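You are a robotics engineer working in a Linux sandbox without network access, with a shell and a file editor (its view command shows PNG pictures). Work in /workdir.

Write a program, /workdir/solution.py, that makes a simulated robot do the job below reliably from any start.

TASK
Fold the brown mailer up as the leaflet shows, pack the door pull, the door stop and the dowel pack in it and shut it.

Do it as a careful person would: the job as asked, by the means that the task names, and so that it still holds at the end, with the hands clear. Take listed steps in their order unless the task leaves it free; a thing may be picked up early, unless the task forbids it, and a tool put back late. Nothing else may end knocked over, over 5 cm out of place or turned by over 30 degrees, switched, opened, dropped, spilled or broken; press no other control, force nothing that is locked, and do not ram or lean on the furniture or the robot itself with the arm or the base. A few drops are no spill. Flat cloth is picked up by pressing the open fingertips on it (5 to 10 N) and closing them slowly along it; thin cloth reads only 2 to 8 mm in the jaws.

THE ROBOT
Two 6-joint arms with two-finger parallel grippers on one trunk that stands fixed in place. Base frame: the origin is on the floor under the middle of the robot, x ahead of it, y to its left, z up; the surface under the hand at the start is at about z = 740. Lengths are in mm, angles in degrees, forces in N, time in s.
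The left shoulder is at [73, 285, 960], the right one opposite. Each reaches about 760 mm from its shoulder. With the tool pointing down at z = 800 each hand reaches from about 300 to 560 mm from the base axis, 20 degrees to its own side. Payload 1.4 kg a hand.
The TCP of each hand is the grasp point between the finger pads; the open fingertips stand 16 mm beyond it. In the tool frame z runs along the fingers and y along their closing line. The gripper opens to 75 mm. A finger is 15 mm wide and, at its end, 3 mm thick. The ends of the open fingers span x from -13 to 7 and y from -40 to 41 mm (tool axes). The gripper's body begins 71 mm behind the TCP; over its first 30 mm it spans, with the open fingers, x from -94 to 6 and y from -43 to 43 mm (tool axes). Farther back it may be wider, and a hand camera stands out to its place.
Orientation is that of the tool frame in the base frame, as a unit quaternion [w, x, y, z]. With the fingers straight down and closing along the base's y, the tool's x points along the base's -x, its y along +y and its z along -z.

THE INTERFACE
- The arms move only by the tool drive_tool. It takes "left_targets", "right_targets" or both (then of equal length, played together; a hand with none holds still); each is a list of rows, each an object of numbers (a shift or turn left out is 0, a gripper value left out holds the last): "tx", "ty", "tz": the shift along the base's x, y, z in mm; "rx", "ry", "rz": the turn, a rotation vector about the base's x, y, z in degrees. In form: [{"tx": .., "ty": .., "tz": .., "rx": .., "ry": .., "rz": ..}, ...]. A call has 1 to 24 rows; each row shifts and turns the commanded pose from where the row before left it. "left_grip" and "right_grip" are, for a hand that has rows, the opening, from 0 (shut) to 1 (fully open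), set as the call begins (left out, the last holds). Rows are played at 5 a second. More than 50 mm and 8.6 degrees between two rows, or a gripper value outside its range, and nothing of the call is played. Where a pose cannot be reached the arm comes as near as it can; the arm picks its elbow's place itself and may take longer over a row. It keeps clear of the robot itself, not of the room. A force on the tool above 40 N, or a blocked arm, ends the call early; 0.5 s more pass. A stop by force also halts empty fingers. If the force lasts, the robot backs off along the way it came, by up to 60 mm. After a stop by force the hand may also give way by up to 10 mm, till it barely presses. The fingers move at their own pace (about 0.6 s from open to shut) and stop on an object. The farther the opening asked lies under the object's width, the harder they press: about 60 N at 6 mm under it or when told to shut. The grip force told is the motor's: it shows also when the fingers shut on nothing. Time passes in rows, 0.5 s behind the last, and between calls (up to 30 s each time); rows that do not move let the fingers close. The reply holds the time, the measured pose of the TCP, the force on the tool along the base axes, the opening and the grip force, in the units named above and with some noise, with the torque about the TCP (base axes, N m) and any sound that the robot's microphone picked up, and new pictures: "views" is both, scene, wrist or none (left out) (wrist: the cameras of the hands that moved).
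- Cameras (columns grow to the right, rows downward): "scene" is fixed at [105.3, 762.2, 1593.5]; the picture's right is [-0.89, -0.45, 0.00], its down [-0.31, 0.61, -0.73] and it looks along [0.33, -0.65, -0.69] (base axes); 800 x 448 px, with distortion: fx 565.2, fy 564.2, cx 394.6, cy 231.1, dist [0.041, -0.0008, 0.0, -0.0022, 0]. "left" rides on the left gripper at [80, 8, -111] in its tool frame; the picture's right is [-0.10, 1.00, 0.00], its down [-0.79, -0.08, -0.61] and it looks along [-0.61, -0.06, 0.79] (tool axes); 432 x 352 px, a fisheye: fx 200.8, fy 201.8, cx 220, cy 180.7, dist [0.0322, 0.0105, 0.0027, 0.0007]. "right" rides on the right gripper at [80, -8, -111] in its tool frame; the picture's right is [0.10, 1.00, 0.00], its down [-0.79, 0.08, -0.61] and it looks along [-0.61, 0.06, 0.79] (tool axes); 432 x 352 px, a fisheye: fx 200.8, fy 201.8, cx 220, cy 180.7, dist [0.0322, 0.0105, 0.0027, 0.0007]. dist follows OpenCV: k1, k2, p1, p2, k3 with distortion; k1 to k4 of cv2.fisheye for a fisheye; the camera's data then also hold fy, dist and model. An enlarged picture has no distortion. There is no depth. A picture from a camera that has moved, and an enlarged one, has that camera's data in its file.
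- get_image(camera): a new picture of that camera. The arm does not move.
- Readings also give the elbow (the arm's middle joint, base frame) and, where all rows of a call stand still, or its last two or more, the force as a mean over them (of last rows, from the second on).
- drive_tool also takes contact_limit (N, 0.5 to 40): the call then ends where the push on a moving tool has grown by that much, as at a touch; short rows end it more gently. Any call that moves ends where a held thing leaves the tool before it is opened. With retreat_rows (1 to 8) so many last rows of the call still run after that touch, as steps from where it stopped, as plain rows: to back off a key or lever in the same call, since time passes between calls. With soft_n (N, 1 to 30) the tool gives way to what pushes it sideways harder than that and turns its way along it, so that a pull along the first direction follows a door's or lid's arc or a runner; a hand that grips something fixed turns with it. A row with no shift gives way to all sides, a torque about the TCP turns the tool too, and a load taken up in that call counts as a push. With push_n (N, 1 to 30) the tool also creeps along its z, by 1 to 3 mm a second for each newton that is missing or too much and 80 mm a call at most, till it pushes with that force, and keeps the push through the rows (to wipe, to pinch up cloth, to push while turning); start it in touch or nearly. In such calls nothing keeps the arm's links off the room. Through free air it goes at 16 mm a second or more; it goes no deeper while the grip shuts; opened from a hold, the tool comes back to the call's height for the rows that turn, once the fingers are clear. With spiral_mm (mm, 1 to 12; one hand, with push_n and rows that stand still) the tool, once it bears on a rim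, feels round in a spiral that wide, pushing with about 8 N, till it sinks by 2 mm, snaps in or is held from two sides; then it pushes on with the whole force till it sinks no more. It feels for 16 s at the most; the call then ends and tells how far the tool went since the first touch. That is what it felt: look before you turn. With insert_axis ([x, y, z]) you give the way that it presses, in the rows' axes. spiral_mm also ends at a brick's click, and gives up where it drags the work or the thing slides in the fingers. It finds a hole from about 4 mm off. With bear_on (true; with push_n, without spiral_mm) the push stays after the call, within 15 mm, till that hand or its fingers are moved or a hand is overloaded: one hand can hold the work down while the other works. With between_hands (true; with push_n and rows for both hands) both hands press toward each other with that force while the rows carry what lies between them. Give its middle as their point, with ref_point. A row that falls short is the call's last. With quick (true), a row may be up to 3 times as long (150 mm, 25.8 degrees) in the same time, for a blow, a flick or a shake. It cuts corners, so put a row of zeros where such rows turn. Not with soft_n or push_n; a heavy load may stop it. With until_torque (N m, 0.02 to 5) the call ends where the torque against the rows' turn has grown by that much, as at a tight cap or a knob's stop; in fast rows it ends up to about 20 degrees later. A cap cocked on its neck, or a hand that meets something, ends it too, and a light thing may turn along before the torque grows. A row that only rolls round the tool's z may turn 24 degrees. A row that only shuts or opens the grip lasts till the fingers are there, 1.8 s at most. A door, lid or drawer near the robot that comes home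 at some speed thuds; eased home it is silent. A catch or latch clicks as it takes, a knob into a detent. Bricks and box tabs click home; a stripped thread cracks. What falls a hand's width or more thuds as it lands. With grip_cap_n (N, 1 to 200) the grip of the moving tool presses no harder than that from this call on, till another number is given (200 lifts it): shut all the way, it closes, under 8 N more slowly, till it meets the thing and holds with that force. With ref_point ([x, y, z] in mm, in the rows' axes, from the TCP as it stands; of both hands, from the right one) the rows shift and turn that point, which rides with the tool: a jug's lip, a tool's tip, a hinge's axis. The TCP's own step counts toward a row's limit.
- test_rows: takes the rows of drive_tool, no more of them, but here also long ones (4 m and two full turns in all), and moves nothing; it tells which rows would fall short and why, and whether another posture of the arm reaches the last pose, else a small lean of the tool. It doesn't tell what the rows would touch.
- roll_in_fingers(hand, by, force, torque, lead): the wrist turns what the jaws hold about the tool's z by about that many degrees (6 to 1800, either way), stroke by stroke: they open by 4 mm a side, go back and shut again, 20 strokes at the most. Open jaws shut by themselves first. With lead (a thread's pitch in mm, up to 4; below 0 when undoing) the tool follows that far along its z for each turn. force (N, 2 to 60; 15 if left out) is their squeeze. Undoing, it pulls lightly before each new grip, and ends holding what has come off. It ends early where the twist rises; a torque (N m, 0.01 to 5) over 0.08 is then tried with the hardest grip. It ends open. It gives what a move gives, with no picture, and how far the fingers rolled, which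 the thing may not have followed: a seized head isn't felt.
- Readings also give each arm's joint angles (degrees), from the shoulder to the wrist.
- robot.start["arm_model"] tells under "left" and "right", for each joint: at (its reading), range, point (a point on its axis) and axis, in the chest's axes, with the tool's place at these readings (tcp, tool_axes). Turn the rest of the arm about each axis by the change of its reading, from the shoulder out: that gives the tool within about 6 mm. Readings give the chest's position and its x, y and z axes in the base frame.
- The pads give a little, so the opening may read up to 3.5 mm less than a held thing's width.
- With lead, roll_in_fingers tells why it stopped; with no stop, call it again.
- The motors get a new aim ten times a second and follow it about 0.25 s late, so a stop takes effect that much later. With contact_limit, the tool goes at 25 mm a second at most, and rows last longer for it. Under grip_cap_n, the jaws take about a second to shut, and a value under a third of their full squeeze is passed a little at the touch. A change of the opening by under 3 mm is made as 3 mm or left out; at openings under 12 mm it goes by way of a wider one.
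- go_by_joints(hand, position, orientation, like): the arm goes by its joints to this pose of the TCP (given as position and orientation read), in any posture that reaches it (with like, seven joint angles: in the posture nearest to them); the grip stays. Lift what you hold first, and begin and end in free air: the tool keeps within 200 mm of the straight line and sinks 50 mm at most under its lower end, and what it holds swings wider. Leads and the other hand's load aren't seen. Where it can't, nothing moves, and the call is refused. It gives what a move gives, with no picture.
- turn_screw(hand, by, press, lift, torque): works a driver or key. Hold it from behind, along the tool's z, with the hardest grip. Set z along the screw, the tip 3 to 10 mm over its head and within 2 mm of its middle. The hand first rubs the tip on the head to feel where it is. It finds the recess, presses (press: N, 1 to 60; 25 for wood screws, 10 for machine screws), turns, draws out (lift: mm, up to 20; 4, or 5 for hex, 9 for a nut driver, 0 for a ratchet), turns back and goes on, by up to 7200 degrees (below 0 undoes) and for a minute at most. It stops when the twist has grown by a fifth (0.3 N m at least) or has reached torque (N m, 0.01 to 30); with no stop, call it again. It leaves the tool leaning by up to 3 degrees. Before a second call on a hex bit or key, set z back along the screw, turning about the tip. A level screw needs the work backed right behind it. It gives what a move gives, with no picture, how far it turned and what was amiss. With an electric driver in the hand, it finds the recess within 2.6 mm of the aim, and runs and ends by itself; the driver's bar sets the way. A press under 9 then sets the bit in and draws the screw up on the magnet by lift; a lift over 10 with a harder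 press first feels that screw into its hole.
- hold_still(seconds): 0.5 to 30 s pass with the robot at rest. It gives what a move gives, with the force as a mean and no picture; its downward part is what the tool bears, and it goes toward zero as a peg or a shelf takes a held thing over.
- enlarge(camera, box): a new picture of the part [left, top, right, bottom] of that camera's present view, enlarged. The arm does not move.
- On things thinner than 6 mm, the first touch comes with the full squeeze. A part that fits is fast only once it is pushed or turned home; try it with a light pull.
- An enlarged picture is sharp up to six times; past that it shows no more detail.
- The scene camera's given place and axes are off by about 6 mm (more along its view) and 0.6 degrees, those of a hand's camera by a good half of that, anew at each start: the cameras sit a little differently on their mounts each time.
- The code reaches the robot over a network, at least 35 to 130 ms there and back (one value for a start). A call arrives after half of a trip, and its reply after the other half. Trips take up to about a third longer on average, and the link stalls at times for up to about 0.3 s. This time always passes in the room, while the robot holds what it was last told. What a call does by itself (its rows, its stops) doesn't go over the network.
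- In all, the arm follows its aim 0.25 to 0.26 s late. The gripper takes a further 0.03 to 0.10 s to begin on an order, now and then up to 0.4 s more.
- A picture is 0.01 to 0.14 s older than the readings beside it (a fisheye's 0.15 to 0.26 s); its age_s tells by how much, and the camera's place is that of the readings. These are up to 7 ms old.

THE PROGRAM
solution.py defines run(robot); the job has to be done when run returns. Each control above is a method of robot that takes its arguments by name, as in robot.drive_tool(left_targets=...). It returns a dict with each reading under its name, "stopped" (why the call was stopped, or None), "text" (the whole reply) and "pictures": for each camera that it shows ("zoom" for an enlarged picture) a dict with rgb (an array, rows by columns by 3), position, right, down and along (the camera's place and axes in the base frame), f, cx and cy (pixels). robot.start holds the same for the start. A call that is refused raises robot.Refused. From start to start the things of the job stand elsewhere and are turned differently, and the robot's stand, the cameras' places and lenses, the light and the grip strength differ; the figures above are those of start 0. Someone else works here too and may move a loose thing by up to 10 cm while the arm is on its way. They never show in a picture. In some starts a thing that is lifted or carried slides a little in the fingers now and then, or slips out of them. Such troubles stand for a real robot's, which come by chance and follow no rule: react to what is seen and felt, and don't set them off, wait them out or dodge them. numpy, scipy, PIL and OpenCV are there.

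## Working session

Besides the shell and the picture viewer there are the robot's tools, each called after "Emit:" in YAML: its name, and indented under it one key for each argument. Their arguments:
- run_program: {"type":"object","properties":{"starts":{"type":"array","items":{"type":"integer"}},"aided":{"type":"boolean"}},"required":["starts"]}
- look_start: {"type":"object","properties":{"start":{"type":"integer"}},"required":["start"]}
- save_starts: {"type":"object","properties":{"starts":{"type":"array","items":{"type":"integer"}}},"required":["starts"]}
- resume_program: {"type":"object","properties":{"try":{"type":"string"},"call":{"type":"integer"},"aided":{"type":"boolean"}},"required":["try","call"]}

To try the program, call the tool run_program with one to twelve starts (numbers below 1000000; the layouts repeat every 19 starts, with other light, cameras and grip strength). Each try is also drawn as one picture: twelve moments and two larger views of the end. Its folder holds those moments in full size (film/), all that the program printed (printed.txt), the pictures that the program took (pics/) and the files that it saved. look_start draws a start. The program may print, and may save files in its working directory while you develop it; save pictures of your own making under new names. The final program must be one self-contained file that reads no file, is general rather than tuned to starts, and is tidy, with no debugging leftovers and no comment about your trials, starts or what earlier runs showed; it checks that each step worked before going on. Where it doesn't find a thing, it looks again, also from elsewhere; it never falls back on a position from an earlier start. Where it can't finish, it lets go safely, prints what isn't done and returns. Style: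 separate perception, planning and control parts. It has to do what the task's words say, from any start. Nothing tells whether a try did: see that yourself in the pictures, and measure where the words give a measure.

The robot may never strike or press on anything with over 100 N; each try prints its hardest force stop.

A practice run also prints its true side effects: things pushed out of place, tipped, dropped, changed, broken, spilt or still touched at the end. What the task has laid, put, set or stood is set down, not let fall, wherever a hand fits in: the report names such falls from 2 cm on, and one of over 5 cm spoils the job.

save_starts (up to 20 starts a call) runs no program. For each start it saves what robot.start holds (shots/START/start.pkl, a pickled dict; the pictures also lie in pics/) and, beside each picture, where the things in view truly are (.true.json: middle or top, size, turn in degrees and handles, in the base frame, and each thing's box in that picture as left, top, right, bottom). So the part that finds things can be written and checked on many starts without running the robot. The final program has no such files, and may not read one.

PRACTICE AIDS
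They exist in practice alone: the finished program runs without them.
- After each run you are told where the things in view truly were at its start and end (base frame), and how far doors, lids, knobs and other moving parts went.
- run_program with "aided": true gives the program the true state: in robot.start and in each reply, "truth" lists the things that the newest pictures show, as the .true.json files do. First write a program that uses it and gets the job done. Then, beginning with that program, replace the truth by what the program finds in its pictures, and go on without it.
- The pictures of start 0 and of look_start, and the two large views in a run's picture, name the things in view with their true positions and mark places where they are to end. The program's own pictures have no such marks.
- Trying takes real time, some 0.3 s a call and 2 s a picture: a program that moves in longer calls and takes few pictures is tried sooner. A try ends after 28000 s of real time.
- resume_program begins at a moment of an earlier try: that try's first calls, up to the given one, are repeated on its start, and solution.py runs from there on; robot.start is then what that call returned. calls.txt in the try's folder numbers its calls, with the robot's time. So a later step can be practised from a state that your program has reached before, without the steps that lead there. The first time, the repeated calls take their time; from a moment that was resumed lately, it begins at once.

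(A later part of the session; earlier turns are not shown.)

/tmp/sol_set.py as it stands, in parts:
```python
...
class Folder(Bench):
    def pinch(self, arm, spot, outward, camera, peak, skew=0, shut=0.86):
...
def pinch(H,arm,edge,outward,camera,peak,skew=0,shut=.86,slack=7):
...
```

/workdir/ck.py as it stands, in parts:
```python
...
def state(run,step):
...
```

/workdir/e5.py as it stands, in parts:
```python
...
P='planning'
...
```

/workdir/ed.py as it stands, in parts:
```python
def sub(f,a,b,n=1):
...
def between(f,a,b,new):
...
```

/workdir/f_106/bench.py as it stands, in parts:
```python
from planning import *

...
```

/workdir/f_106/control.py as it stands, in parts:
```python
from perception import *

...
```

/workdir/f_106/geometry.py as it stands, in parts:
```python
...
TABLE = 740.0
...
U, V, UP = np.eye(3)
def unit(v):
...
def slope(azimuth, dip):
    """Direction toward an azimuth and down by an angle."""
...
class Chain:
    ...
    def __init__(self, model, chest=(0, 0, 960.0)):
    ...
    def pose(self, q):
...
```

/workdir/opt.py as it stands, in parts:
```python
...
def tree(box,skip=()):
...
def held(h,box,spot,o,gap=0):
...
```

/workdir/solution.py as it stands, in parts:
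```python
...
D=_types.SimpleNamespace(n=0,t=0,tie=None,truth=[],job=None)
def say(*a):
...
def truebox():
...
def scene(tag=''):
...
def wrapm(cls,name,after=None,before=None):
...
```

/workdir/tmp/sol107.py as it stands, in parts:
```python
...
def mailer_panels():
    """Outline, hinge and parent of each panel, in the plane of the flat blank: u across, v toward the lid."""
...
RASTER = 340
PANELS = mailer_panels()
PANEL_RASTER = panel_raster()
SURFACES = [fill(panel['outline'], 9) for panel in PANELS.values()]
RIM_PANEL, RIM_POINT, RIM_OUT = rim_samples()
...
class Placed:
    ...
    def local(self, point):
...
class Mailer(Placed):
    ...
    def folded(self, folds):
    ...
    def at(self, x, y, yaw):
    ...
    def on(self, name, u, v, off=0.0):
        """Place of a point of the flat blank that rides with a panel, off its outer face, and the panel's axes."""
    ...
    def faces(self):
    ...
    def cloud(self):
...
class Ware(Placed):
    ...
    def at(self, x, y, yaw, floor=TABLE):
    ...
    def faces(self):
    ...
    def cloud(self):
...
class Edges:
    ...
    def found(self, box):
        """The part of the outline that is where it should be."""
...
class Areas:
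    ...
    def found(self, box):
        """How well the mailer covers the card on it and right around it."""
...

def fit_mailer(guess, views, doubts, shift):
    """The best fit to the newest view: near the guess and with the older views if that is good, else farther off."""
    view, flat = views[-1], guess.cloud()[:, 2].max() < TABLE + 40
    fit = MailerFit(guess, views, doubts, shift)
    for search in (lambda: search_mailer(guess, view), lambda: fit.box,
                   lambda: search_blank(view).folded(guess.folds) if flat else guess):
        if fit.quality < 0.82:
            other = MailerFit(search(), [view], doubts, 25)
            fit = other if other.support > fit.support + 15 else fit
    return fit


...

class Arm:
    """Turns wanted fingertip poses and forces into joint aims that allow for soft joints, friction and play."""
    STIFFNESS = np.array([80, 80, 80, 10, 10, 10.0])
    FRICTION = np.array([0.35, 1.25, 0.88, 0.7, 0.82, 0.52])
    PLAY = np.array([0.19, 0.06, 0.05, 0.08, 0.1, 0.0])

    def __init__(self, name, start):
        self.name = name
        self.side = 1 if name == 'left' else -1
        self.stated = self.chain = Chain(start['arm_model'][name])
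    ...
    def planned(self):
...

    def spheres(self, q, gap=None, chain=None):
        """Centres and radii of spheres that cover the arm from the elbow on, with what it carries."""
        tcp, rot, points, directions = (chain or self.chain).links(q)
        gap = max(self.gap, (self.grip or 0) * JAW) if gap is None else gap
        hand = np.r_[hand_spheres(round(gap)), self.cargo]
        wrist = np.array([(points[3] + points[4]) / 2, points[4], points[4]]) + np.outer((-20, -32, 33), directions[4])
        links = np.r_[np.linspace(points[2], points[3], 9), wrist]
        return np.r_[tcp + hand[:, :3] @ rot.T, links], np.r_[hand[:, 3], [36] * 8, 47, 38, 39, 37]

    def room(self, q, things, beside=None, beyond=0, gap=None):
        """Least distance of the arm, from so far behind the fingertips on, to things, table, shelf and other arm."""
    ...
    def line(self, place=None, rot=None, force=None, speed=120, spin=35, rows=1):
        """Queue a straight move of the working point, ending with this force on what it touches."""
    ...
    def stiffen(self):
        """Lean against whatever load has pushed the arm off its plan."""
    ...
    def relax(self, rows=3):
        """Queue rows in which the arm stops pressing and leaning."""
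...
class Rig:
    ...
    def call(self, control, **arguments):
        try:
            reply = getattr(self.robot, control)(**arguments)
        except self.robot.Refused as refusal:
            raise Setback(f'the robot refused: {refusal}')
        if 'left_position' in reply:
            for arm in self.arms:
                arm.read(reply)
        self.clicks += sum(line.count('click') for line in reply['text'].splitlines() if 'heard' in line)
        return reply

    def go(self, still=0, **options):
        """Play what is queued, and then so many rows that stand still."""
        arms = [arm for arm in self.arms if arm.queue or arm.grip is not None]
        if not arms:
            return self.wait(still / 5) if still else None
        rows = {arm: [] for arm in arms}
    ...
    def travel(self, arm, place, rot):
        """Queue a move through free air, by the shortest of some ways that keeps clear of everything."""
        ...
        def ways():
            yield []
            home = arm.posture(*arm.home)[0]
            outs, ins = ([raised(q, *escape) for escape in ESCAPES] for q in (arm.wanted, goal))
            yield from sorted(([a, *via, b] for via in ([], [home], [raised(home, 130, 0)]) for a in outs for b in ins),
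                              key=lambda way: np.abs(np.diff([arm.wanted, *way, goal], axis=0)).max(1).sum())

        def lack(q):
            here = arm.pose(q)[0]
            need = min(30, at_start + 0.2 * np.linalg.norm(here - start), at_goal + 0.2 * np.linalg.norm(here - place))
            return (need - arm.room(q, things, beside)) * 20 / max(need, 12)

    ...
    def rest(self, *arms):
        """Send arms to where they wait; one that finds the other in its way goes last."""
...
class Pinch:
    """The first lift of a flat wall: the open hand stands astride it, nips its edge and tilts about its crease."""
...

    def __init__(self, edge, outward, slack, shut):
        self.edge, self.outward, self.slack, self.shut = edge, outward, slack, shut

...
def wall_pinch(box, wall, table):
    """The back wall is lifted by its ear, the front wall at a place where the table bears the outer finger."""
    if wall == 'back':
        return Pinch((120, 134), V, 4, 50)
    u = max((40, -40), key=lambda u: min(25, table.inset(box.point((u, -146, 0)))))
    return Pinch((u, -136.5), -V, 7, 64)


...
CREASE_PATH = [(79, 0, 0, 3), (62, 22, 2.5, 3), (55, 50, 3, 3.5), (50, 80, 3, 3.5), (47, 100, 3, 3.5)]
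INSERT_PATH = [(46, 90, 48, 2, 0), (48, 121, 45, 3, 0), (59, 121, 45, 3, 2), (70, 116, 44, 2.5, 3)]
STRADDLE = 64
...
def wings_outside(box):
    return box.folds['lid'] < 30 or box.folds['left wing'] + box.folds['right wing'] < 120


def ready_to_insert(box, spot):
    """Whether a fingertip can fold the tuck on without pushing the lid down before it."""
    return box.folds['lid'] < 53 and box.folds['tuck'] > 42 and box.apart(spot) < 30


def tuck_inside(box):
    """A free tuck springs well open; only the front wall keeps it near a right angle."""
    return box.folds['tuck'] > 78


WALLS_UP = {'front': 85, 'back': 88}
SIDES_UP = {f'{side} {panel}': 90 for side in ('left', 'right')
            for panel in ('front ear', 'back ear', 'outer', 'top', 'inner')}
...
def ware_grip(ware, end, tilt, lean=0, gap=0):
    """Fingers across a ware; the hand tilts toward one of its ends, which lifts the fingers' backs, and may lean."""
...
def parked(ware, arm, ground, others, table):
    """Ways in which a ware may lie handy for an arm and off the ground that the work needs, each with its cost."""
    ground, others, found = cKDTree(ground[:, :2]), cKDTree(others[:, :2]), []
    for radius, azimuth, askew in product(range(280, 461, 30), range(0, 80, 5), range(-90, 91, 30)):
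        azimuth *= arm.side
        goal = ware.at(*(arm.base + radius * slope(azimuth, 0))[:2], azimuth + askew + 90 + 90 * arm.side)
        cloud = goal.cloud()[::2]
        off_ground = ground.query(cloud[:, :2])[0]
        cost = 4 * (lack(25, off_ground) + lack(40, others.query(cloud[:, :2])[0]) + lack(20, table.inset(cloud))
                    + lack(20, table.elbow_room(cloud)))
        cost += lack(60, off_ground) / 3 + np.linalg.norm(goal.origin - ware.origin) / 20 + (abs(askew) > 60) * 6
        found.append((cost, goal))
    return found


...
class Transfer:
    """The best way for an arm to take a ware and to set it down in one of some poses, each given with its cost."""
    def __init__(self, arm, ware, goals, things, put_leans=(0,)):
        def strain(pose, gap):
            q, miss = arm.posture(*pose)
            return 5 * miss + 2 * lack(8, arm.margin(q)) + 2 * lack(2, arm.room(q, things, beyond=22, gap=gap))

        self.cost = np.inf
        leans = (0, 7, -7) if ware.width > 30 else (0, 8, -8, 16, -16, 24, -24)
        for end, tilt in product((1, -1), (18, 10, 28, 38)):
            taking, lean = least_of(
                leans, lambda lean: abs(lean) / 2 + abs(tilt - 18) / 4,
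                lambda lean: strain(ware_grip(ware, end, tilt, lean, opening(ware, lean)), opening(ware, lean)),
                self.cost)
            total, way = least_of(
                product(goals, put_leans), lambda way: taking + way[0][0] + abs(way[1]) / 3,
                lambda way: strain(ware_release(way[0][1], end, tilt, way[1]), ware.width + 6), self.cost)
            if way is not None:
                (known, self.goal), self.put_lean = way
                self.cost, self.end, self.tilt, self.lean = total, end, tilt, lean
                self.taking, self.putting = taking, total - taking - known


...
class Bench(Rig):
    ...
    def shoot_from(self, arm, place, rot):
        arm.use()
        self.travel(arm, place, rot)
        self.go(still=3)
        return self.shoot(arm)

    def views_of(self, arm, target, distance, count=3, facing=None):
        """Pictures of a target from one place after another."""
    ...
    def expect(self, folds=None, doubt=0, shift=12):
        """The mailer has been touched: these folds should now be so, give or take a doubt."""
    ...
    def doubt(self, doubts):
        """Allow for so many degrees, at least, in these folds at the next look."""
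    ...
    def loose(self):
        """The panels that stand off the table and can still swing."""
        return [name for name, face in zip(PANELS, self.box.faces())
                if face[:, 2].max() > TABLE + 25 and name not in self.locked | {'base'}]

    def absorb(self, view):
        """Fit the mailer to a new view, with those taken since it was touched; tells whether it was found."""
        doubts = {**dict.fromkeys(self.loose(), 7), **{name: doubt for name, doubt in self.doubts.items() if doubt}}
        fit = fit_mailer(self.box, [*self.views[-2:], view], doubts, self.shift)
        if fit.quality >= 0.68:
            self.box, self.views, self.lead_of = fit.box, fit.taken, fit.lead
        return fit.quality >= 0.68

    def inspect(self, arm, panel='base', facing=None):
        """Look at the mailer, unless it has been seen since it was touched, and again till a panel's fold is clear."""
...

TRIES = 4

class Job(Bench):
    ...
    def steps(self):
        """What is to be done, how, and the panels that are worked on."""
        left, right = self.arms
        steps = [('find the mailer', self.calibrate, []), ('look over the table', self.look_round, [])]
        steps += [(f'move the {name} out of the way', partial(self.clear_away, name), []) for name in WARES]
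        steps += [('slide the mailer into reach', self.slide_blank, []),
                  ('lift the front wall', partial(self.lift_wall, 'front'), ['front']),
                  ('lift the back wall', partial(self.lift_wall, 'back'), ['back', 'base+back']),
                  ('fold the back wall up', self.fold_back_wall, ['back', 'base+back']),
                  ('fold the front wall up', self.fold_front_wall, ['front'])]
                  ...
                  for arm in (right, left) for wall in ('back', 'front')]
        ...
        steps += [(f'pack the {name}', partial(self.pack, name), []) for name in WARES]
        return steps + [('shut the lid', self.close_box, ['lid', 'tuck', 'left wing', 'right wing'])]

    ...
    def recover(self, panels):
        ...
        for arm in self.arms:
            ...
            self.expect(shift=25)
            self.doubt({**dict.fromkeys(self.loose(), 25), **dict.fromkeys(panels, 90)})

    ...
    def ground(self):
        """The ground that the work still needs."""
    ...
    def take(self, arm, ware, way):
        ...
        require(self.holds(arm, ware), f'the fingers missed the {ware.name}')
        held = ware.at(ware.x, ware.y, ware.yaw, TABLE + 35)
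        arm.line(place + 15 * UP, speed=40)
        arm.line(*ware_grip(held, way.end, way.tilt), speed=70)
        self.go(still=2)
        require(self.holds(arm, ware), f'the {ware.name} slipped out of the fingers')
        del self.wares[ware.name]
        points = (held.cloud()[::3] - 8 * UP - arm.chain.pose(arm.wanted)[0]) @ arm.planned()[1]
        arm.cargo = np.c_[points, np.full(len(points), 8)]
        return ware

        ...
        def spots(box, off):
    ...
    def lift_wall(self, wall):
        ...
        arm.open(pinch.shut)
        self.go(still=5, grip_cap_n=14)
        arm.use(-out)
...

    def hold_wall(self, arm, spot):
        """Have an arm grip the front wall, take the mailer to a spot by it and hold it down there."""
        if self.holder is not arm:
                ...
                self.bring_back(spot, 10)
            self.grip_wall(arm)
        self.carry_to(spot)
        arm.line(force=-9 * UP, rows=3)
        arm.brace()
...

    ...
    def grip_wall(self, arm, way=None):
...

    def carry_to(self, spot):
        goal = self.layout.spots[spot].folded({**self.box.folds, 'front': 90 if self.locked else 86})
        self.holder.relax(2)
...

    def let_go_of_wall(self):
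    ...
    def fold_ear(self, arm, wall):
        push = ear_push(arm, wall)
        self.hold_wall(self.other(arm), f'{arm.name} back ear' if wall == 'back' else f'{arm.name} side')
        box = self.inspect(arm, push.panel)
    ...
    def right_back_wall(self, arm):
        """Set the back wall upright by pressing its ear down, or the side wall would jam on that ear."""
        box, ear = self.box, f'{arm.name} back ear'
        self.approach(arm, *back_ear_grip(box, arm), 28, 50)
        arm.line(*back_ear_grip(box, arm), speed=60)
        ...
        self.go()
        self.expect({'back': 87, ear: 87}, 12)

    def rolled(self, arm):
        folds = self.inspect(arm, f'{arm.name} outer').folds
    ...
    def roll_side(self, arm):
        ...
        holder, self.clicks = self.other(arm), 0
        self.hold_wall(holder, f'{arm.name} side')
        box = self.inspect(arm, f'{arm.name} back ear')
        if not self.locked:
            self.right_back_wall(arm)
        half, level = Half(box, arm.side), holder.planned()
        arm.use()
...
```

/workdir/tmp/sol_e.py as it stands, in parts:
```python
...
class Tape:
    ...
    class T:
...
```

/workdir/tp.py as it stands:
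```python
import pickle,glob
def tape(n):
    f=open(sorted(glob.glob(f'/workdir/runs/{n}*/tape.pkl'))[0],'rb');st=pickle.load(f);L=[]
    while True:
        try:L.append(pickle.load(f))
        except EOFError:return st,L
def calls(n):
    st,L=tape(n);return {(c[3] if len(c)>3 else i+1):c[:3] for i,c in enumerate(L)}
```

```bash
cd /workdir && cat ed.py && sed -n 1,30p f/geometry.py && cat > e_1.py <<'EOF'
from ed import *
# A: explored ways
sub('control','''class Arm:
''','''def free_steps(first, last, free):
    """The postures, short steps apart, on a straight way by the joints, as far as they are free."""
    return list(takewhile(free, np.linspace(first, last, 2 + int(np.abs(last - first).max() / 2.5))[1:]))


def explored(start, goal, free):
    """Stations of a free way between two postures, if one is found by growing a tree of moves from each of them."""
    def grow(tree, target):
        way = min(tree, key=lambda way: np.abs(way[-1] - target).sum())
        tree.append(way + free_steps(way[-1], target, free)[-1:])
        return tree[-1]

    def joined(first, last):
        return np.allclose([first, *free_steps(first, last, free)][-1], last)

    chance, trees = np.random.default_rng(0), ([[start]], [[goal]])
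    for i in range(500):
        near, far = trees[i % 2], trees[1 - i % 2]
        middle = grow(near, near[chance.integers(len(near))][-1] + chance.normal(0, (8, 8, 10, 14, 14, 14)))[-1]
        if np.allclose(grow(far, middle)[-1], middle):
            way, stations = trees[0][-1] + trees[1][-1][::-1], [start]
            while len(way) > 1:
                way = way[next(k for k in range(len(way) - 1, 0, -1) if k == 1 or joined(way[0], way[k])):]
                stations.append(way[0])
            yield stations[1:-1]
            return


class Arm:
''')
sub('control','''                              key=lambda way: np.abs(np.diff([arm.wanted, *way, goal], axis=0)).max(1).sum())

        def lack(q):''','''                              key=lambda way: np.abs(np.diff([arm.wanted, *way, goal], axis=0)).max(1).sum())
            for bound in (2, 6, 11):
                if least > bound + 2.9:
                    yield from explored(arm.wanted, goal, lambda q: arm.allows(q) and lack(q) < bound)

        def lack(q):''')
sub('control','''    def spheres(self, q, gap=None, chain=None):''','''    def allows(self, q):
        """Whether a posture is within the joints' ranges and keeps the hand away from the trunk."""
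        return np.array_equal(q, np.clip(q, *self.chain.range.T)) and self.pose(q)[0][0] > 200

    def spheres(self, q, gap=None, chain=None):''')
# B: parking
sub('planning','''range(0, 80, 5), range(-90, 91, 30)):''','''range(0, 80, 5), range(-150, 181, 30)):''')
sub('planning','''        cost += lack(60, off_ground) / 3 + np.linalg.norm(goal.origin - ware.origin) / 20 + (abs(askew) > 60) * 6
        found.append((cost, goal))''','''        cost += lack(60, off_ground) / 3 + np.linalg.norm(goal.origin - ware.origin) / 20
        found.append((cost + 6 * (60 < abs(askew) < 120) + 12 * (abs(askew) >= 120 and ware.grip.any()), goal))''')
sub('planning','''        self.cost = np.inf
        leans =''','''        def inward(goal):
            """How far the fingers would point back toward the robot, which the wrist allows only a little."""
            return max(0, tilt * end * slope(goal.yaw + goal.twist, 0) @ unit(goal.origin - arm.base) - 10)

        self.cost = np.inf
        leans =''')
sub('planning','''                product(goals, put_leans), lambda way: taking + way[0][0] + abs(way[1]) / 3,''','''                product([(cost + inward(goal), goal) for cost, goal in goals], put_leans),
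                lambda way: taking + way[0][0] + abs(way[1]) / 3,''')
sub('planning','''                (known, self.goal), self.put_lean = way
                self.cost, self.end, self.tilt, self.lean = total, end, tilt, lean
                self.taking, self.putting = taking, total - taking - known''','''                (_, self.goal), self.put_lean = way
                self.cost, self.taking, self.end, self.tilt, self.lean = total, taking, end, tilt, lean''')
# C: lift
sub('job','''        held = ware.at(ware.x, ware.y, ware.yaw, TABLE + 35)
        arm.line(place + 15 * UP, speed=40)
        arm.line(*ware_grip(held, way.end, way.tilt), speed=70)
''','''        arm.line(place + 15 * UP, speed=40)
        arm.line(place + 40 * UP, speed=70)
''')
sub('job','''        points = (held.cloud()[::3] - 8 * UP - arm.chain.pose(arm.wanted)[0]) @ arm.planned()[1]
''','''        place, rot = ware_grip(ware, way.end, way.tilt)
        points = (ware.cloud()[::3] - 8 * UP - place) @ rot + arm.point
''')
# D: pinch
sub('planning','''    def __init__(self, edge, outward, slack, shut):
        self.edge, self.outward, self.slack, self.shut = edge, outward, slack, shut''','''    def __init__(self, edge, outward, slack, shut, squeeze):
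        self.edge, self.outward, self.slack, self.shut, self.squeeze = edge, outward, slack, shut, squeeze''')
sub('planning','Pinch((120, 134), V, 4, 50)','Pinch((124, 133.8), V, 4, 50, 20)')
sub('planning','Pinch((u, -136.5), -V, 7, 64)','Pinch((u, -136.5), -V, 7, 64, 14)')
sub('job','self.go(still=5, grip_cap_n=14)','self.go(still=6, grip_cap_n=pinch.squeeze)')
sub('job','TRIES = 4','TRIES = 6')
# G: straight flaps
sub('bench','''            self.box, self.views, self.lead_of = fit.box, fit.taken, fit.lead
''','''            self.box, self.views, self.lead_of = sprung_back(fit.box), fit.taken, fit.lead
''')
sub('perception','''def fit_mailer(guess''','''def sprung_back(box):
    """An uncreased flap comes back from a slight bend, so one that seems almost straight is straight."""
    return box.folded({name: 0 for name in ('tuck', *WINGS) if abs(box.folds[name]) < 15})


def fit_mailer(guess''')
sub('models','''PANELS = mailer_panels()
''','''PANELS = mailer_panels()
WINGS = 'left wing', 'right wing'
''')
EOF
python3 e_1.py; grep -n 'putting' f/*.py devf.py
```

```text
def sub(f,a,b,n=1):
    f='/workdir/f/'+f+'.py' if '.' not in f else f
    t=open(f).read();assert t.count(a)>=1,('missing',f,a);assert n==0 or t.count(a)==n,(f,a,t.count(a));open(f,'w').write(t.replace(a,b))
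def between(f,a,b,new):
    p=f'/workdir/f/{f}.py';t=open(p).read();assert t.count(a)==1,(a,t.count(a));i=t.index(a);j=t.index(b,i) if b else len(t);open(p,'w').write(t[:i]+new+t[j:])
import copy
import re
from contextlib import suppress
from functools import cached_property, lru_cache, partial
from itertools import islice, permutations, product

import cv2
import numpy as np
from scipy.ndimage import (binary_fill_holes, distance_transform_edt, gaussian_filter, label, map_coordinates,
                           minimum_filter1d)
from scipy.optimize import least_squares
from scipy.spatial import cKDTree
from scipy.spatial.transform import Rotation, Slerp

TABLE = 740.0
FINGERTIP = 16.0
JAW = 75.0
U, V, UP = np.eye(3)


def unit(v):
    v = np.asarray(v, float)
    return v / np.linalg.norm(v)


def cos(a):
    return np.cos(np.radians(a))


def sin(a):
```

```bash
cd /workdir && cat > e_2.py <<'EOF'
from ed import *
sub('geometry','islice, permutations, product','islice, permutations, product, takewhile')
# E
sub('planning','(59, 121, 45, 3, 2), (70, 116, 44, 2.5, 3)]','(59, 121, 45, 3, 3), (70, 116, 44, 2.5, 5.5)]')
sub('job','''                for arm in self.arms:
                    arm.stiffen()
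        for arm in self.arms:
            arm.relax()
''','''                for arm in self.arms:
                    arm.stiffen()
        for _ in range(4):
            if right.pose()[0][2] > right.planned()[0][2] + 2:
                right.line(rows=2)
                self.go(still=2)
                right.stiffen()
        for arm in self.arms:
            arm.relax()
''')
between('planning','def tuck_inside(box):','WALLS_UP = {','''def tuck_inside(box):
    """Whether the tuck's tip is down behind the front wall; a free tuck springs well out of that place."""
    _, v, z = box.local(box.on('tuck', 0, 328)[0])
    return v > -76 and z < 85


''')
sub('planning',"box.folds['lid'] < 53 and","box.folds['lid'] < 57 and")
sub('planning',"""    return box.folds['lid'] < 30 or box.folds['left wing'] + box.folds['right wing'] < 120""","""    return box.folds['lid'] < 30 or sum(box.folds[wing] for wing in WINGS) < 120""")
sub('job','''        self.go(still=3)

    def crease_tuck''','''        self.go(still=3)
        self.locked.update(WINGS)

    def crease_tuck''')
sub('job',"self.close_box, ['lid', 'tuck', 'left wing', 'right wing'])]","self.close_box, ['lid', 'tuck', *WINGS])]")
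sub('job','''            self.doubt({**dict.fromkeys(self.loose(), 25), **dict.fromkeys(panels, 90)})''','''            self.doubt({**dict.fromkeys(self.loose(), 25), **dict.fromkeys(set(panels) - self.locked, 90)})''')
# F
sub('bench','''        """The panels that stand off the table and can still swing."""
        return [name for name, face in zip(PANELS, self.box.faces())
                if face[:, 2].max() > TABLE + 25 and name not in self.locked | {'base'}]''','''        """The panels that stand off the table and can still swing; a raised side flap hems its ears in."""
        hemmed = {f'{arm.name} {wall} ear' for arm in self.arms for wall in ('front', 'back') if self.raised(arm)}
        return [name for name, face in zip(PANELS, self.box.faces())
                if face[:, 2].max() > TABLE + 25 and name not in self.locked | hemmed | {'base'}]

    def raised(self, arm):
        return self.box.folds[f'{arm.name} outer'] > 25''')
sub('job','''    def hold_wall(self, arm, spot):
        """Have an arm grip the front wall, take the mailer to a spot by it and hold it down there."""''','''    def hold_wall(self, arm, spot, angle):
        """Have an arm grip the front wall, take the mailer to a spot by it and hold it down there, at an angle."""''')
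sub('job','''            self.grip_wall(arm)
        self.carry_to(spot)''','''            self.grip_wall(arm)
        self.carry_to(spot, angle)''')
sub('job','''            self.carry_to(spot)
''','''            self.carry_to(spot, 90 if self.locked else 86)
''')
sub('job','''    def carry_to(self, spot):
        goal = self.layout.spots[spot].folded({**self.box.folds, 'front': 90 if self.locked else 86})''','''    def carry_to(self, spot, angle):
        goal = self.layout.spots[spot].folded({**self.box.folds, 'front': angle})''')
sub('job',"""if wall == 'back' else f'{arm.name} side')""","""if wall == 'back' else f'{arm.name} side', 86)""")
sub('job','''        self.hold_wall(holder, f'{arm.name} side')
        box = self.inspect(arm, f'{arm.name} back ear')
        if not self.locked:
            self.right_back_wall(arm)
''','''        if self.raised(arm) and not self.locked:
            self.let_go_of_wall()
            self.rest(arm)
            self.right_back_wall(holder)
        self.hold_wall(holder, f'{arm.name} side', 90)
        box = self.inspect(arm)
        if not self.raised(arm) and not self.locked:
            box = self.right_back_wall(arm)
''')
sub('job','''        box, ear = self.box, f'{arm.name} back ear'
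''','''        ear = f'{arm.name} back ear'
        box = self.inspect(arm, ear)
''')
sub('job','''        self.expect({'back': 87, ear: 87}, 12)
''','''        self.expect({'back': 87, ear: 87}, 12)
        return self.box
''')
EOF
python3 e_2.py; python3 mk.py; cat > u1.py <<'EOF'
from ck import *
import time
for run,step in (('107_start26',12),('107_start26',9)):
    j,fr=state(run,step);T=fr['travel'];a=T['arm'];t=time.time()
    j.travel(a,T['place'],T['rot']);print(len(a.queue),time.time()-t)
    for q in a.queue[::2]:
        q=q-a.bias
        print('  ',j.box.local(a.pose(q)[0]),round(a.room(q,T['things'],T['beside'])),end='')
    print()
j,fr=state('107_start36',4);P=fr['park'];w=P['ware'];a=P['arm'];o=P['others'];t=time.time()
g=parked(w,a,j.ground(),o,j.table);print(time.time()-t);T=Transfer(a,w,g,cKDTree(o));print(T.__dict__,T.goal.origin,T.goal.yaw,time.time()-t)
EOF
python3 u1.py
```

```text
36 1.7225215435028076
   [-90.6   8.7 208. ] 31   [-86.4  22.  238.6] 47   [-77.1  27.2 251.7] 52   [-64.9  35.2 274.2] 59   [-52.7  45.  308.3] 65   [-44.5  54.7 355. ] 94   [-44.6  60.2 413.4] 146   [-56.   56.8 478.8] 208   [-62.1 119.1 402.5] 131   [-80.5 170.4 326.7] 79   [-107.6  208.5  248.8] 63   [-97.1 169.1 172.4] 41   [-101.5  127.3  106.1] 15   [-119.7  113.    78.9] 10   [-134.   104.3   61.1] 1   [-144.3   98.2   49.2] 0   [-153.9  102.3   37.3] -2   [-159.9  107.8   29.8] -7
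20 1.1541662216186523
   [ 36.   20.  228.4] 23   [ 19.9  26.6 254.3] 28   [  3.   23.1 293.1] 45   [-10.4   5.8 304.7] 65   [-17.3 -12.7 234.6] 45   [ -3.3 -35.8 160.5] 32   [ 30.1 -57.5  94.7] 52   [ 55.3 -42.   53.8] 41   [43.1  5.5 71.9] 10   [40.  30.9 83. ] -6
0.6056318283081055
{'cost': np.float64(15.65427023711771), 'goal': <sol.Ware object at 0x7fe88e11e5d0>, 'put_lean': 0, 'taking': np.float64(5.054012102284335), 'end': 1, 'tilt': 38, 'lean': 0} [ 492.3 -457.3  740. ] 160 1.1719014644622803
```

```bash
cd /workdir && for d in runs/107_* runs/091_*; do echo $d $(stat -c '%y' $d/ck_00.pkl | cut -c12-19) $(stat -c '%y' $d/dbg.txt | cut -c12-19) $(stat -c '%y' $d/film.png | cut -c12-19) $(tail -1 $d/dbg.txt | cut -c1-30); done; nproc; grep '== ' runs/107_start37/dbg.txt | tail -2
```

```text
runs/107_start26 17:24:57 17:45:39 00:00:00 [300] END t=761
runs/107_start31 17:24:58 17:34:43 00:00:00 [223] END t=488
runs/107_start34 17:24:58 18:08:21 00:00:00 [612] END t=1410
runs/107_start36 17:25:14 17:29:56 00:00:00 [125] END t=267
runs/107_start37 17:24:58 18:08:31 00:00:00 [614] END t=1420
runs/107_start38 17:25:14 18:02:40 00:00:00 [461] END t=1178
runs/091_start19 04:12:19 04:51:03 00:00:00 [549] END t=1287
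runs/091_start21 04:12:18 04:22:11 00:00:00 [206] END t=496
runs/091_start25 04:11:54 04:27:59 00:00:00 [311] END t=728
runs/091_start28 04:12:16 04:29:06 00:00:00 [302] END t=741
runs/091_start29 04:12:16 04:25:02 00:00:00 [246] END t=594
runs/091_start30 04:11:53 04:21:55 00:00:00 [199] END t=459
runs/091_start32 04:11:54 04:49:14 00:00:00 [471] END t=1141
runs/091_start35 04:11:52 04:25:14 00:00:00 [255] END t=595
2
[464] == 18 pack the dowel pack  t=1087 cpu=79
[485] == 19 shut the lid  t=1142 cpu=84
```

```bash
cd /workdir && cat > x4.py <<'EOF'
def _lg(s,*a,**k):
    f=_sys._getframe(2)
    if f.f_code.co_name=='insert_tuck' and f.f_locals.get('i',0)>=18:
        scene('ins');b,F,t=truebox()
        if b:
            R=D.job.right;p,r=R.pose();g=R.gap/2*r[:,1]*np.sign(r[:,1]@b.rot[:,1])
            say('    A',b.local(p-g),'B',b.local(p+g),'err',(p-R.planned()[0])@b.rot,'K',b.local(b.on('tuck',0,261.4)[0]),'tip',b.local(b.on('tuck',0,328)[0]),'L',b.local(D.job.left.pose()[0]))
    if f.f_code.co_name=='roll_side' and not s.locked and (k.get('still') in(2,7,5) or not k) or f.f_code.co_name=='right_back_wall' and k.get('still')!=1:
        scene(f.f_code.co_name[:4]+str(f.f_lineno))
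wrapm(Rig,'go',after=_lg)
EOF
python3 mk.py x4.py && cp solution.py tmp/sol108.py
```

```text
(no output)
```

Emit:
run_program:
  starts: [26,31,34,36,38,40,44,47,48,49,51,54]
  aided: true

```text
start 26: the program ran to its end; ended at 1326 s after 585 calls; force stops 0; side effects: none; picture: runs/108_start26/film.png
truly, at the start (base frame, mm): brown mailer middle [377.0, 8.0, 741.0], turned -99.0 degrees; door pull middle [326.0, 421.0, 748.0], turned 169.0 degrees; brown mailer inside top [381.0, 7.0, 743.0], turned -99.0 degrees; door stop middle [426.0, -435.0, 748.0], turned 173.0 degrees; dowel pack middle [592.0, -265.0, 748.0], turned -109.0 degrees; brown mailer left front ear middle [301.0, 156.0, 741.0], turned to -0.0 degrees (shut 90.0, open 0.0); brown mailer front wall middle [278.0, 25.0, 741.0], turned to 0.0 degrees (shut 90.0, open 0.0); brown mailer left outer wall middle [401.0, 151.0, 741.0], turned to 0.0 degrees (shut 90.0, open 0.0); brown mailer left wall top middle [407.0, 190.0, 741.0], turned to 0.0 degrees (shut 90.0, open 0.0); brown mailer left inner wall middle [414.0, 229.0, 741.0], turned to 0.0 degrees (shut 90.0, open 0.0); brown mailer right wall top middle [346.0, -174.0, 741.0], turned to 0.0 degrees (shut 90.0, open 0.0); brown mailer right inner wall middle [340.0, -213.0, 741.0], turned to 0.0 degrees (shut 90.0, open 0.0); brown mailer left back ear middle [497.0, 124.0, 741.0], turned to 0.0 degrees (shut 90.0, open 0.0); brown mailer right front ear middle [257.0, -108.0, 741.0], turned to -0.0 degrees (shut 90.0, open 0.0); brown mailer right outer wall middle [353.0, -135.0, 741.0], turned to 0.0 degrees (shut 90.0, open 0.0); brown mailer back wall middle [476.0, -8.0, 741.0], turned to -0.0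 degrees (shut 90.0, open 0.0)
truly, at the end (base frame, mm): brown mailer middle [436.0, -30.0, 741.0], turned -95.0 degrees; door pull middle [326.0, 421.0, 748.0], turned 169.0 degrees; brown mailer inside top [440.0, -30.0, 743.0], turned -95.0 degrees; door stop middle [426.0, -435.0, 748.0], turned 173.0 degrees; dowel pack middle [435.0, -533.0, 748.0], turned 148.0 degrees; brown mailer right inner wall middle [418.0, -253.0, 743.0], turned to 0.4 degrees (shut 90.0, open 0.0); brown mailer right wall top middle [421.0, -214.0, 742.0], turned to 0.5 degrees (shut 90.0, open 0.0); brown mailer right lid wing middle [500.0, -160.0, 877.0], turned to 0.7 degrees (shut 90.0, open 0.0); brown mailer right front ear middle [389.0, -131.0, 780.0], turned to 90.0 degrees (shut 90.0, open 0.0); brown mailer left wall top middle [449.0, 124.0, 802.0], turned to 37.5 degrees (shut 90.0, open 0.0); brown mailer right outer wall middle [425.0, -174.0, 742.0], turned to 0.5 degrees (shut 90.0, open 0.0)
truly, parts that move: brown mailer left front ear turns from 90 (shut) to 0 (open) degrees: -0 at the start, -11.6 to 151.6 on the way, 89.1 at the end; brown mailer front wall turns from 90 (shut) to 0 (open) degrees: 0 at the start, 0 to 140.7 on the way, 83.3 at the end; brown mailer left outer wall turns from 90 (shut) to 0 (open) degrees: 0 at the start, 0 to 90.4 on the way, 51.6 at the end; brown mailer left wall top turns from 90 (shut) to 0 (open) degrees: 0 at the start, 0 to 71.4 on the way, 37.5 at the end; brown mailer left inner wall turns from 90 (shut) to 0 (open) degrees: 0 at the start, 0 to 120.1 on the way, 72.3 at the end; brown mailer right wall top turns from 90 (shut) to 0 (open) degrees: 0 at the start, 0 to 0.5 on the way, 0.5 at the end; brown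 mailer right inner wall turns from 90 (shut) to 0 (open) degrees: 0 at the start, 0 to 0.4 on the way, 0.4 at the end; brown mailer left back ear turns from 90 (shut) to 0 (open) degrees: 0 at the start, -41.4 to 151.2 on the way, 87.9 at the end
Stopped, because the side wall did not stay over. Not done: roll the left side wall over and click it home; roll the right side wall over and click it home; pack the door pull; pack the door stop; pack the dowel pack; shut the lid.

start 31: the program ran to its end; ended at 1529 s after 653 calls; force stops 2, the hardest at 40 N; side effects: none; picture: runs/108_start31/film.png
truly, at the start (base frame, mm): brown mailer middle [359.0, -135.0, 741.0], turned -77.0 degrees; door pull middle [564.0, 326.0, 748.0], turned 63.0 degrees; brown mailer inside top [363.0, -134.0, 743.0], turned -77.0 degrees; door stop middle [588.0, -351.0, 748.0], turned 61.0 degrees; dowel pack middle [460.0, -478.0, 748.0], turned 80.0 degrees; brown mailer left wall top middle [317.0, 46.0, 741.0], turned to 0.0 degrees (shut 90.0, open 0.0); brown mailer left outer wall middle [326.0, 7.0, 741.0], turned to 0.0 degrees (shut 90.0, open 0.0); brown mailer left front ear middle [232.0, -27.0, 741.0], turned to -0.0 degrees (shut 90.0, open 0.0); brown mailer left inner wall middle [308.0, 84.0, 741.0], turned to 0.0 degrees (shut 90.0, open 0.0); brown mailer left back ear middle [425.0, 18.0, 741.0], turned to 0.0 degrees (shut 90.0, open 0.0); brown mailer front wall middle [261.0, -157.0, 741.0], turned to 0.0 degrees (shut 90.0, open 0.0); brown mailer back wall middle [457.0, -112.0, 741.0], turned to -0.0 degrees (shut 90.0, open 0.0); brown mailer left lid wing middle [526.0, 32.0, 741.0], turned to 0.0 degrees (shut 90.0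, open 0.0); brown mailer right front ear middle [293.0, -287.0, 741.0], turned to -0.0 degrees (shut 90.0, open 0.0); brown mailer right inner wall middle [410.0, -353.0, 741.0], turned to 0.0 degrees (shut 90.0, open 0.0); brown mailer lid middle [553.0, -89.0, 741.0], turned to -0.0 degrees (shut 90.0, open 0.0)
truly, at the end (base frame, mm): brown mailer middle [615.0, -166.0, 741.0], turned -65.0 degrees; door stop middle [636.0, -194.0, 751.0], turned 151.0 degrees; brown mailer tuck flap middle [556.0, -194.0, 880.0], turned to 58.4 degrees (shut 90.0, open 0.0); brown mailer left lid wing middle [571.0, -78.0, 832.0], turned to 88.4 degrees (shut 90.0, open 0.0); brown mailer lid middle [628.0, -160.0, 853.0], turned to 51.9 degrees (shut 90.0, open 0.0); brown mailer left wall top middle [570.0, -71.0, 815.0], turned to 88.4 degrees (shut 90.0, open 0.0); brown mailer left outer wall middle [569.0, -68.0, 778.0], turned to 89.6 degrees (shut 90.0, open 0.0); brown mailer front wall middle [557.0, -193.0, 778.0], turned to 90.3 degrees (shut 90.0, open 0.0); brown mailer right lid wing middle [655.0, -255.0, 832.0], turned to 88.4 degrees (shut 90.0, open 0.0); brown mailer right wall top middle [660.0, -261.0, 815.0], turned to 88.9 degrees (shut 90.0, open 0.0); brown mailer back wall middle [673.0, -139.0, 778.0], turned to 90.0 degrees (shut 90.0, open 0.0); brown mailer right outer wall middle [661.0, -264.0, 778.0], turned to 89.6 degrees (shut 90.0, open 0.0); leaflet middle [792.0, 320.0, 873.0], turned -83.0 degrees
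truly, parts that move: brown mailer left wall top turns from 90 (shut) to 0 (open) degrees: 0 at the start, 0 to 91 on the way, 88.4 at the end; brown mailer left outer wall turns from 90 (shut) to 0 (open) degrees: 0 at the start, 0 to 90.3 on the way, 89.6 at the end; brown mailer left front ear turns from 90 (shut) to 0 (open) degrees: -0 at the start, -9.9 to 148.4 on the way, 89.6 at the end; brown mailer left inner wall turns from 90 (shut) to 0 (open) degrees: 0 at the start, 0 to 111.1 on the way, 91.1 at the end; brown mailer left back ear turns from 90 (shut) to 0 (open) degrees: 0 at the start, -35.9 to 143 on the way, 89.6 at the end; brown mailer front wall turns from 90 (shut) to 0 (open) degrees: 0 at the start, 0 to 139.9 on the way, 90.3 at the end; brown mailer back wall turns from 90 (shut) to 0 (open) degrees: -0 at the start, -0 to 149 on the way, 90 at the end; brown mailer left lid wing turns from 90 (shut) to 0 (open) degrees: 0 at the start, -7.4 to 95.2 on the way, 88.4 at the end

start 34: the program ran to its end; ended at 1430 s after 661 calls; force stops 0; side effects: none; picture: runs/108_start34/film.png
truly, at the start (base frame, mm): brown mailer middle [404.0, -89.0, 741.0], turned 40.0 degrees; door pull middle [373.0, 333.0, 748.0], turned 37.0 degrees; brown mailer inside top [402.0, -86.0, 743.0], turned 40.0 degrees; door stop middle [469.0, -408.0, 748.0], turned -77.0 degrees; dowel pack middle [592.0, -385.0, 748.0], turned 36.0 degrees; brown mailer lid middle [276.0, 63.0, 741.0], turned to -0.0 degrees (shut 90.0, open 0.0); brown mailer back wall middle [340.0, -12.0, 741.0], turned to -0.0 degrees (shut 90.0, open 0.0); brown mailer left lid wing middle [181.0, -16.0, 741.0], turned to 0.0 degrees (shut 90.0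, open 0.0); brown mailer tuck flap middle [215.0, 136.0, 741.0], turned to -0.0 degrees (shut 90.0, open 0.0); brown mailer left back ear middle [238.0, -99.0, 741.0], turned to 0.0 degrees (shut 90.0, open 0.0); brown mailer right lid wing middle [371.0, 144.0, 741.0], turned to 0.0 degrees (shut 90.0, open 0.0); brown mailer right back ear middle [443.0, 73.0, 741.0], turned to 0.0 degrees (shut 90.0, open 0.0); brown mailer left outer wall middle [293.0, -183.0, 741.0], turned to 0.0 degrees (shut 90.0, open 0.0); brown mailer left wall top middle [263.0, -208.0, 741.0], turned to 0.0 degrees (shut 90.0, open 0.0); brown mailer right outer wall middle [515.0, 4.0, 741.0], turned to -0.0 degrees (shut 90.0, open 0.0); brown mailer left inner wall middle [233.0, -233.0, 741.0], turned to 0.0 degrees (shut 90.0, open 0.0)
truly, at the end (base frame, mm): brown mailer middle [443.0, -10.0, 741.0], turned -90.0 degrees; door pull middle [290.0, 446.0, 748.0], turned 124.0 degrees; brown mailer inside top [447.0, -10.0, 743.0], turned -90.0 degrees; door stop middle [419.0, -485.0, 748.0], turned -28.0 degrees; dowel pack middle [379.0, -591.0, 748.0], turned -44.0 degrees; brown mailer right inner wall middle [443.0, -234.0, 742.0], turned to 0.0 degrees (shut 90.0, open 0.0); brown mailer right wall top middle [443.0, -195.0, 742.0], turned to 0.2 degrees (shut 90.0, open 0.0); brown mailer right front ear middle [404.0, -116.0, 780.0], turned to 86.9 degrees (shut 90.0, open 0.0); brown mailer left wall top middle [444.0, 143.0, 802.0], turned to 51.1 degrees (shut 90.0, open 0.0); brown mailer right outer wall middle [443.0, -155.0, 742.0], turned to 0.2 degrees (shut 90.0, open 0.0); brown mailer right lid wing middle [519.0, -135.0, 877.0], turned to 0.6 degrees (shut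 90.0, open 0.0)
truly, parts that move: brown mailer lid turns from 90 (shut) to 0 (open) degrees: -0 at the start, -9.5 to 4.1 on the way, -0.3 at the end; brown mailer back wall turns from 90 (shut) to 0 (open) degrees: -0 at the start, -0 to 148.9 on the way, 84.8 at the end; brown mailer left lid wing turns from 90 (shut) to 0 (open) degrees: 0 at the start, -7.9 to 0 on the way, -1 at the end; brown mailer tuck flap turns from 90 (shut) to 0 (open) degrees: -0 at the start, -0 to -0 on the way, 0 at the end; brown mailer left back ear turns from 90 (shut) to 0 (open) degrees: 0 at the start, -35 to 144.9 on the way, 85 at the end; brown mailer right lid wing turns from 90 (shut) to 0 (open) degrees: 0 at the start, 0 to 0.6 on the way, 0.6 at the end; brown mailer right back ear turns from 90 (shut) to 0 (open) degrees: 0 at the start, -35 to 153.7 on the way, 86.6 at the end; brown mailer left outer wall turns from 90 (shut) to 0 (open) degrees: 0 at the start, 0 to 90.3 on the way, 51.5 at the end
Stopped, because the side wall did not stay over. Not done: roll the left side wall over and click it home; roll the right side wall over and click it home; pack the door pull; pack the door stop; pack the dowel pack; shut the lid.

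start 36: the program ran to its end; ended at 1406 s after 654 calls; force stops 0; side effects: none; picture: runs/108_start36/film.png
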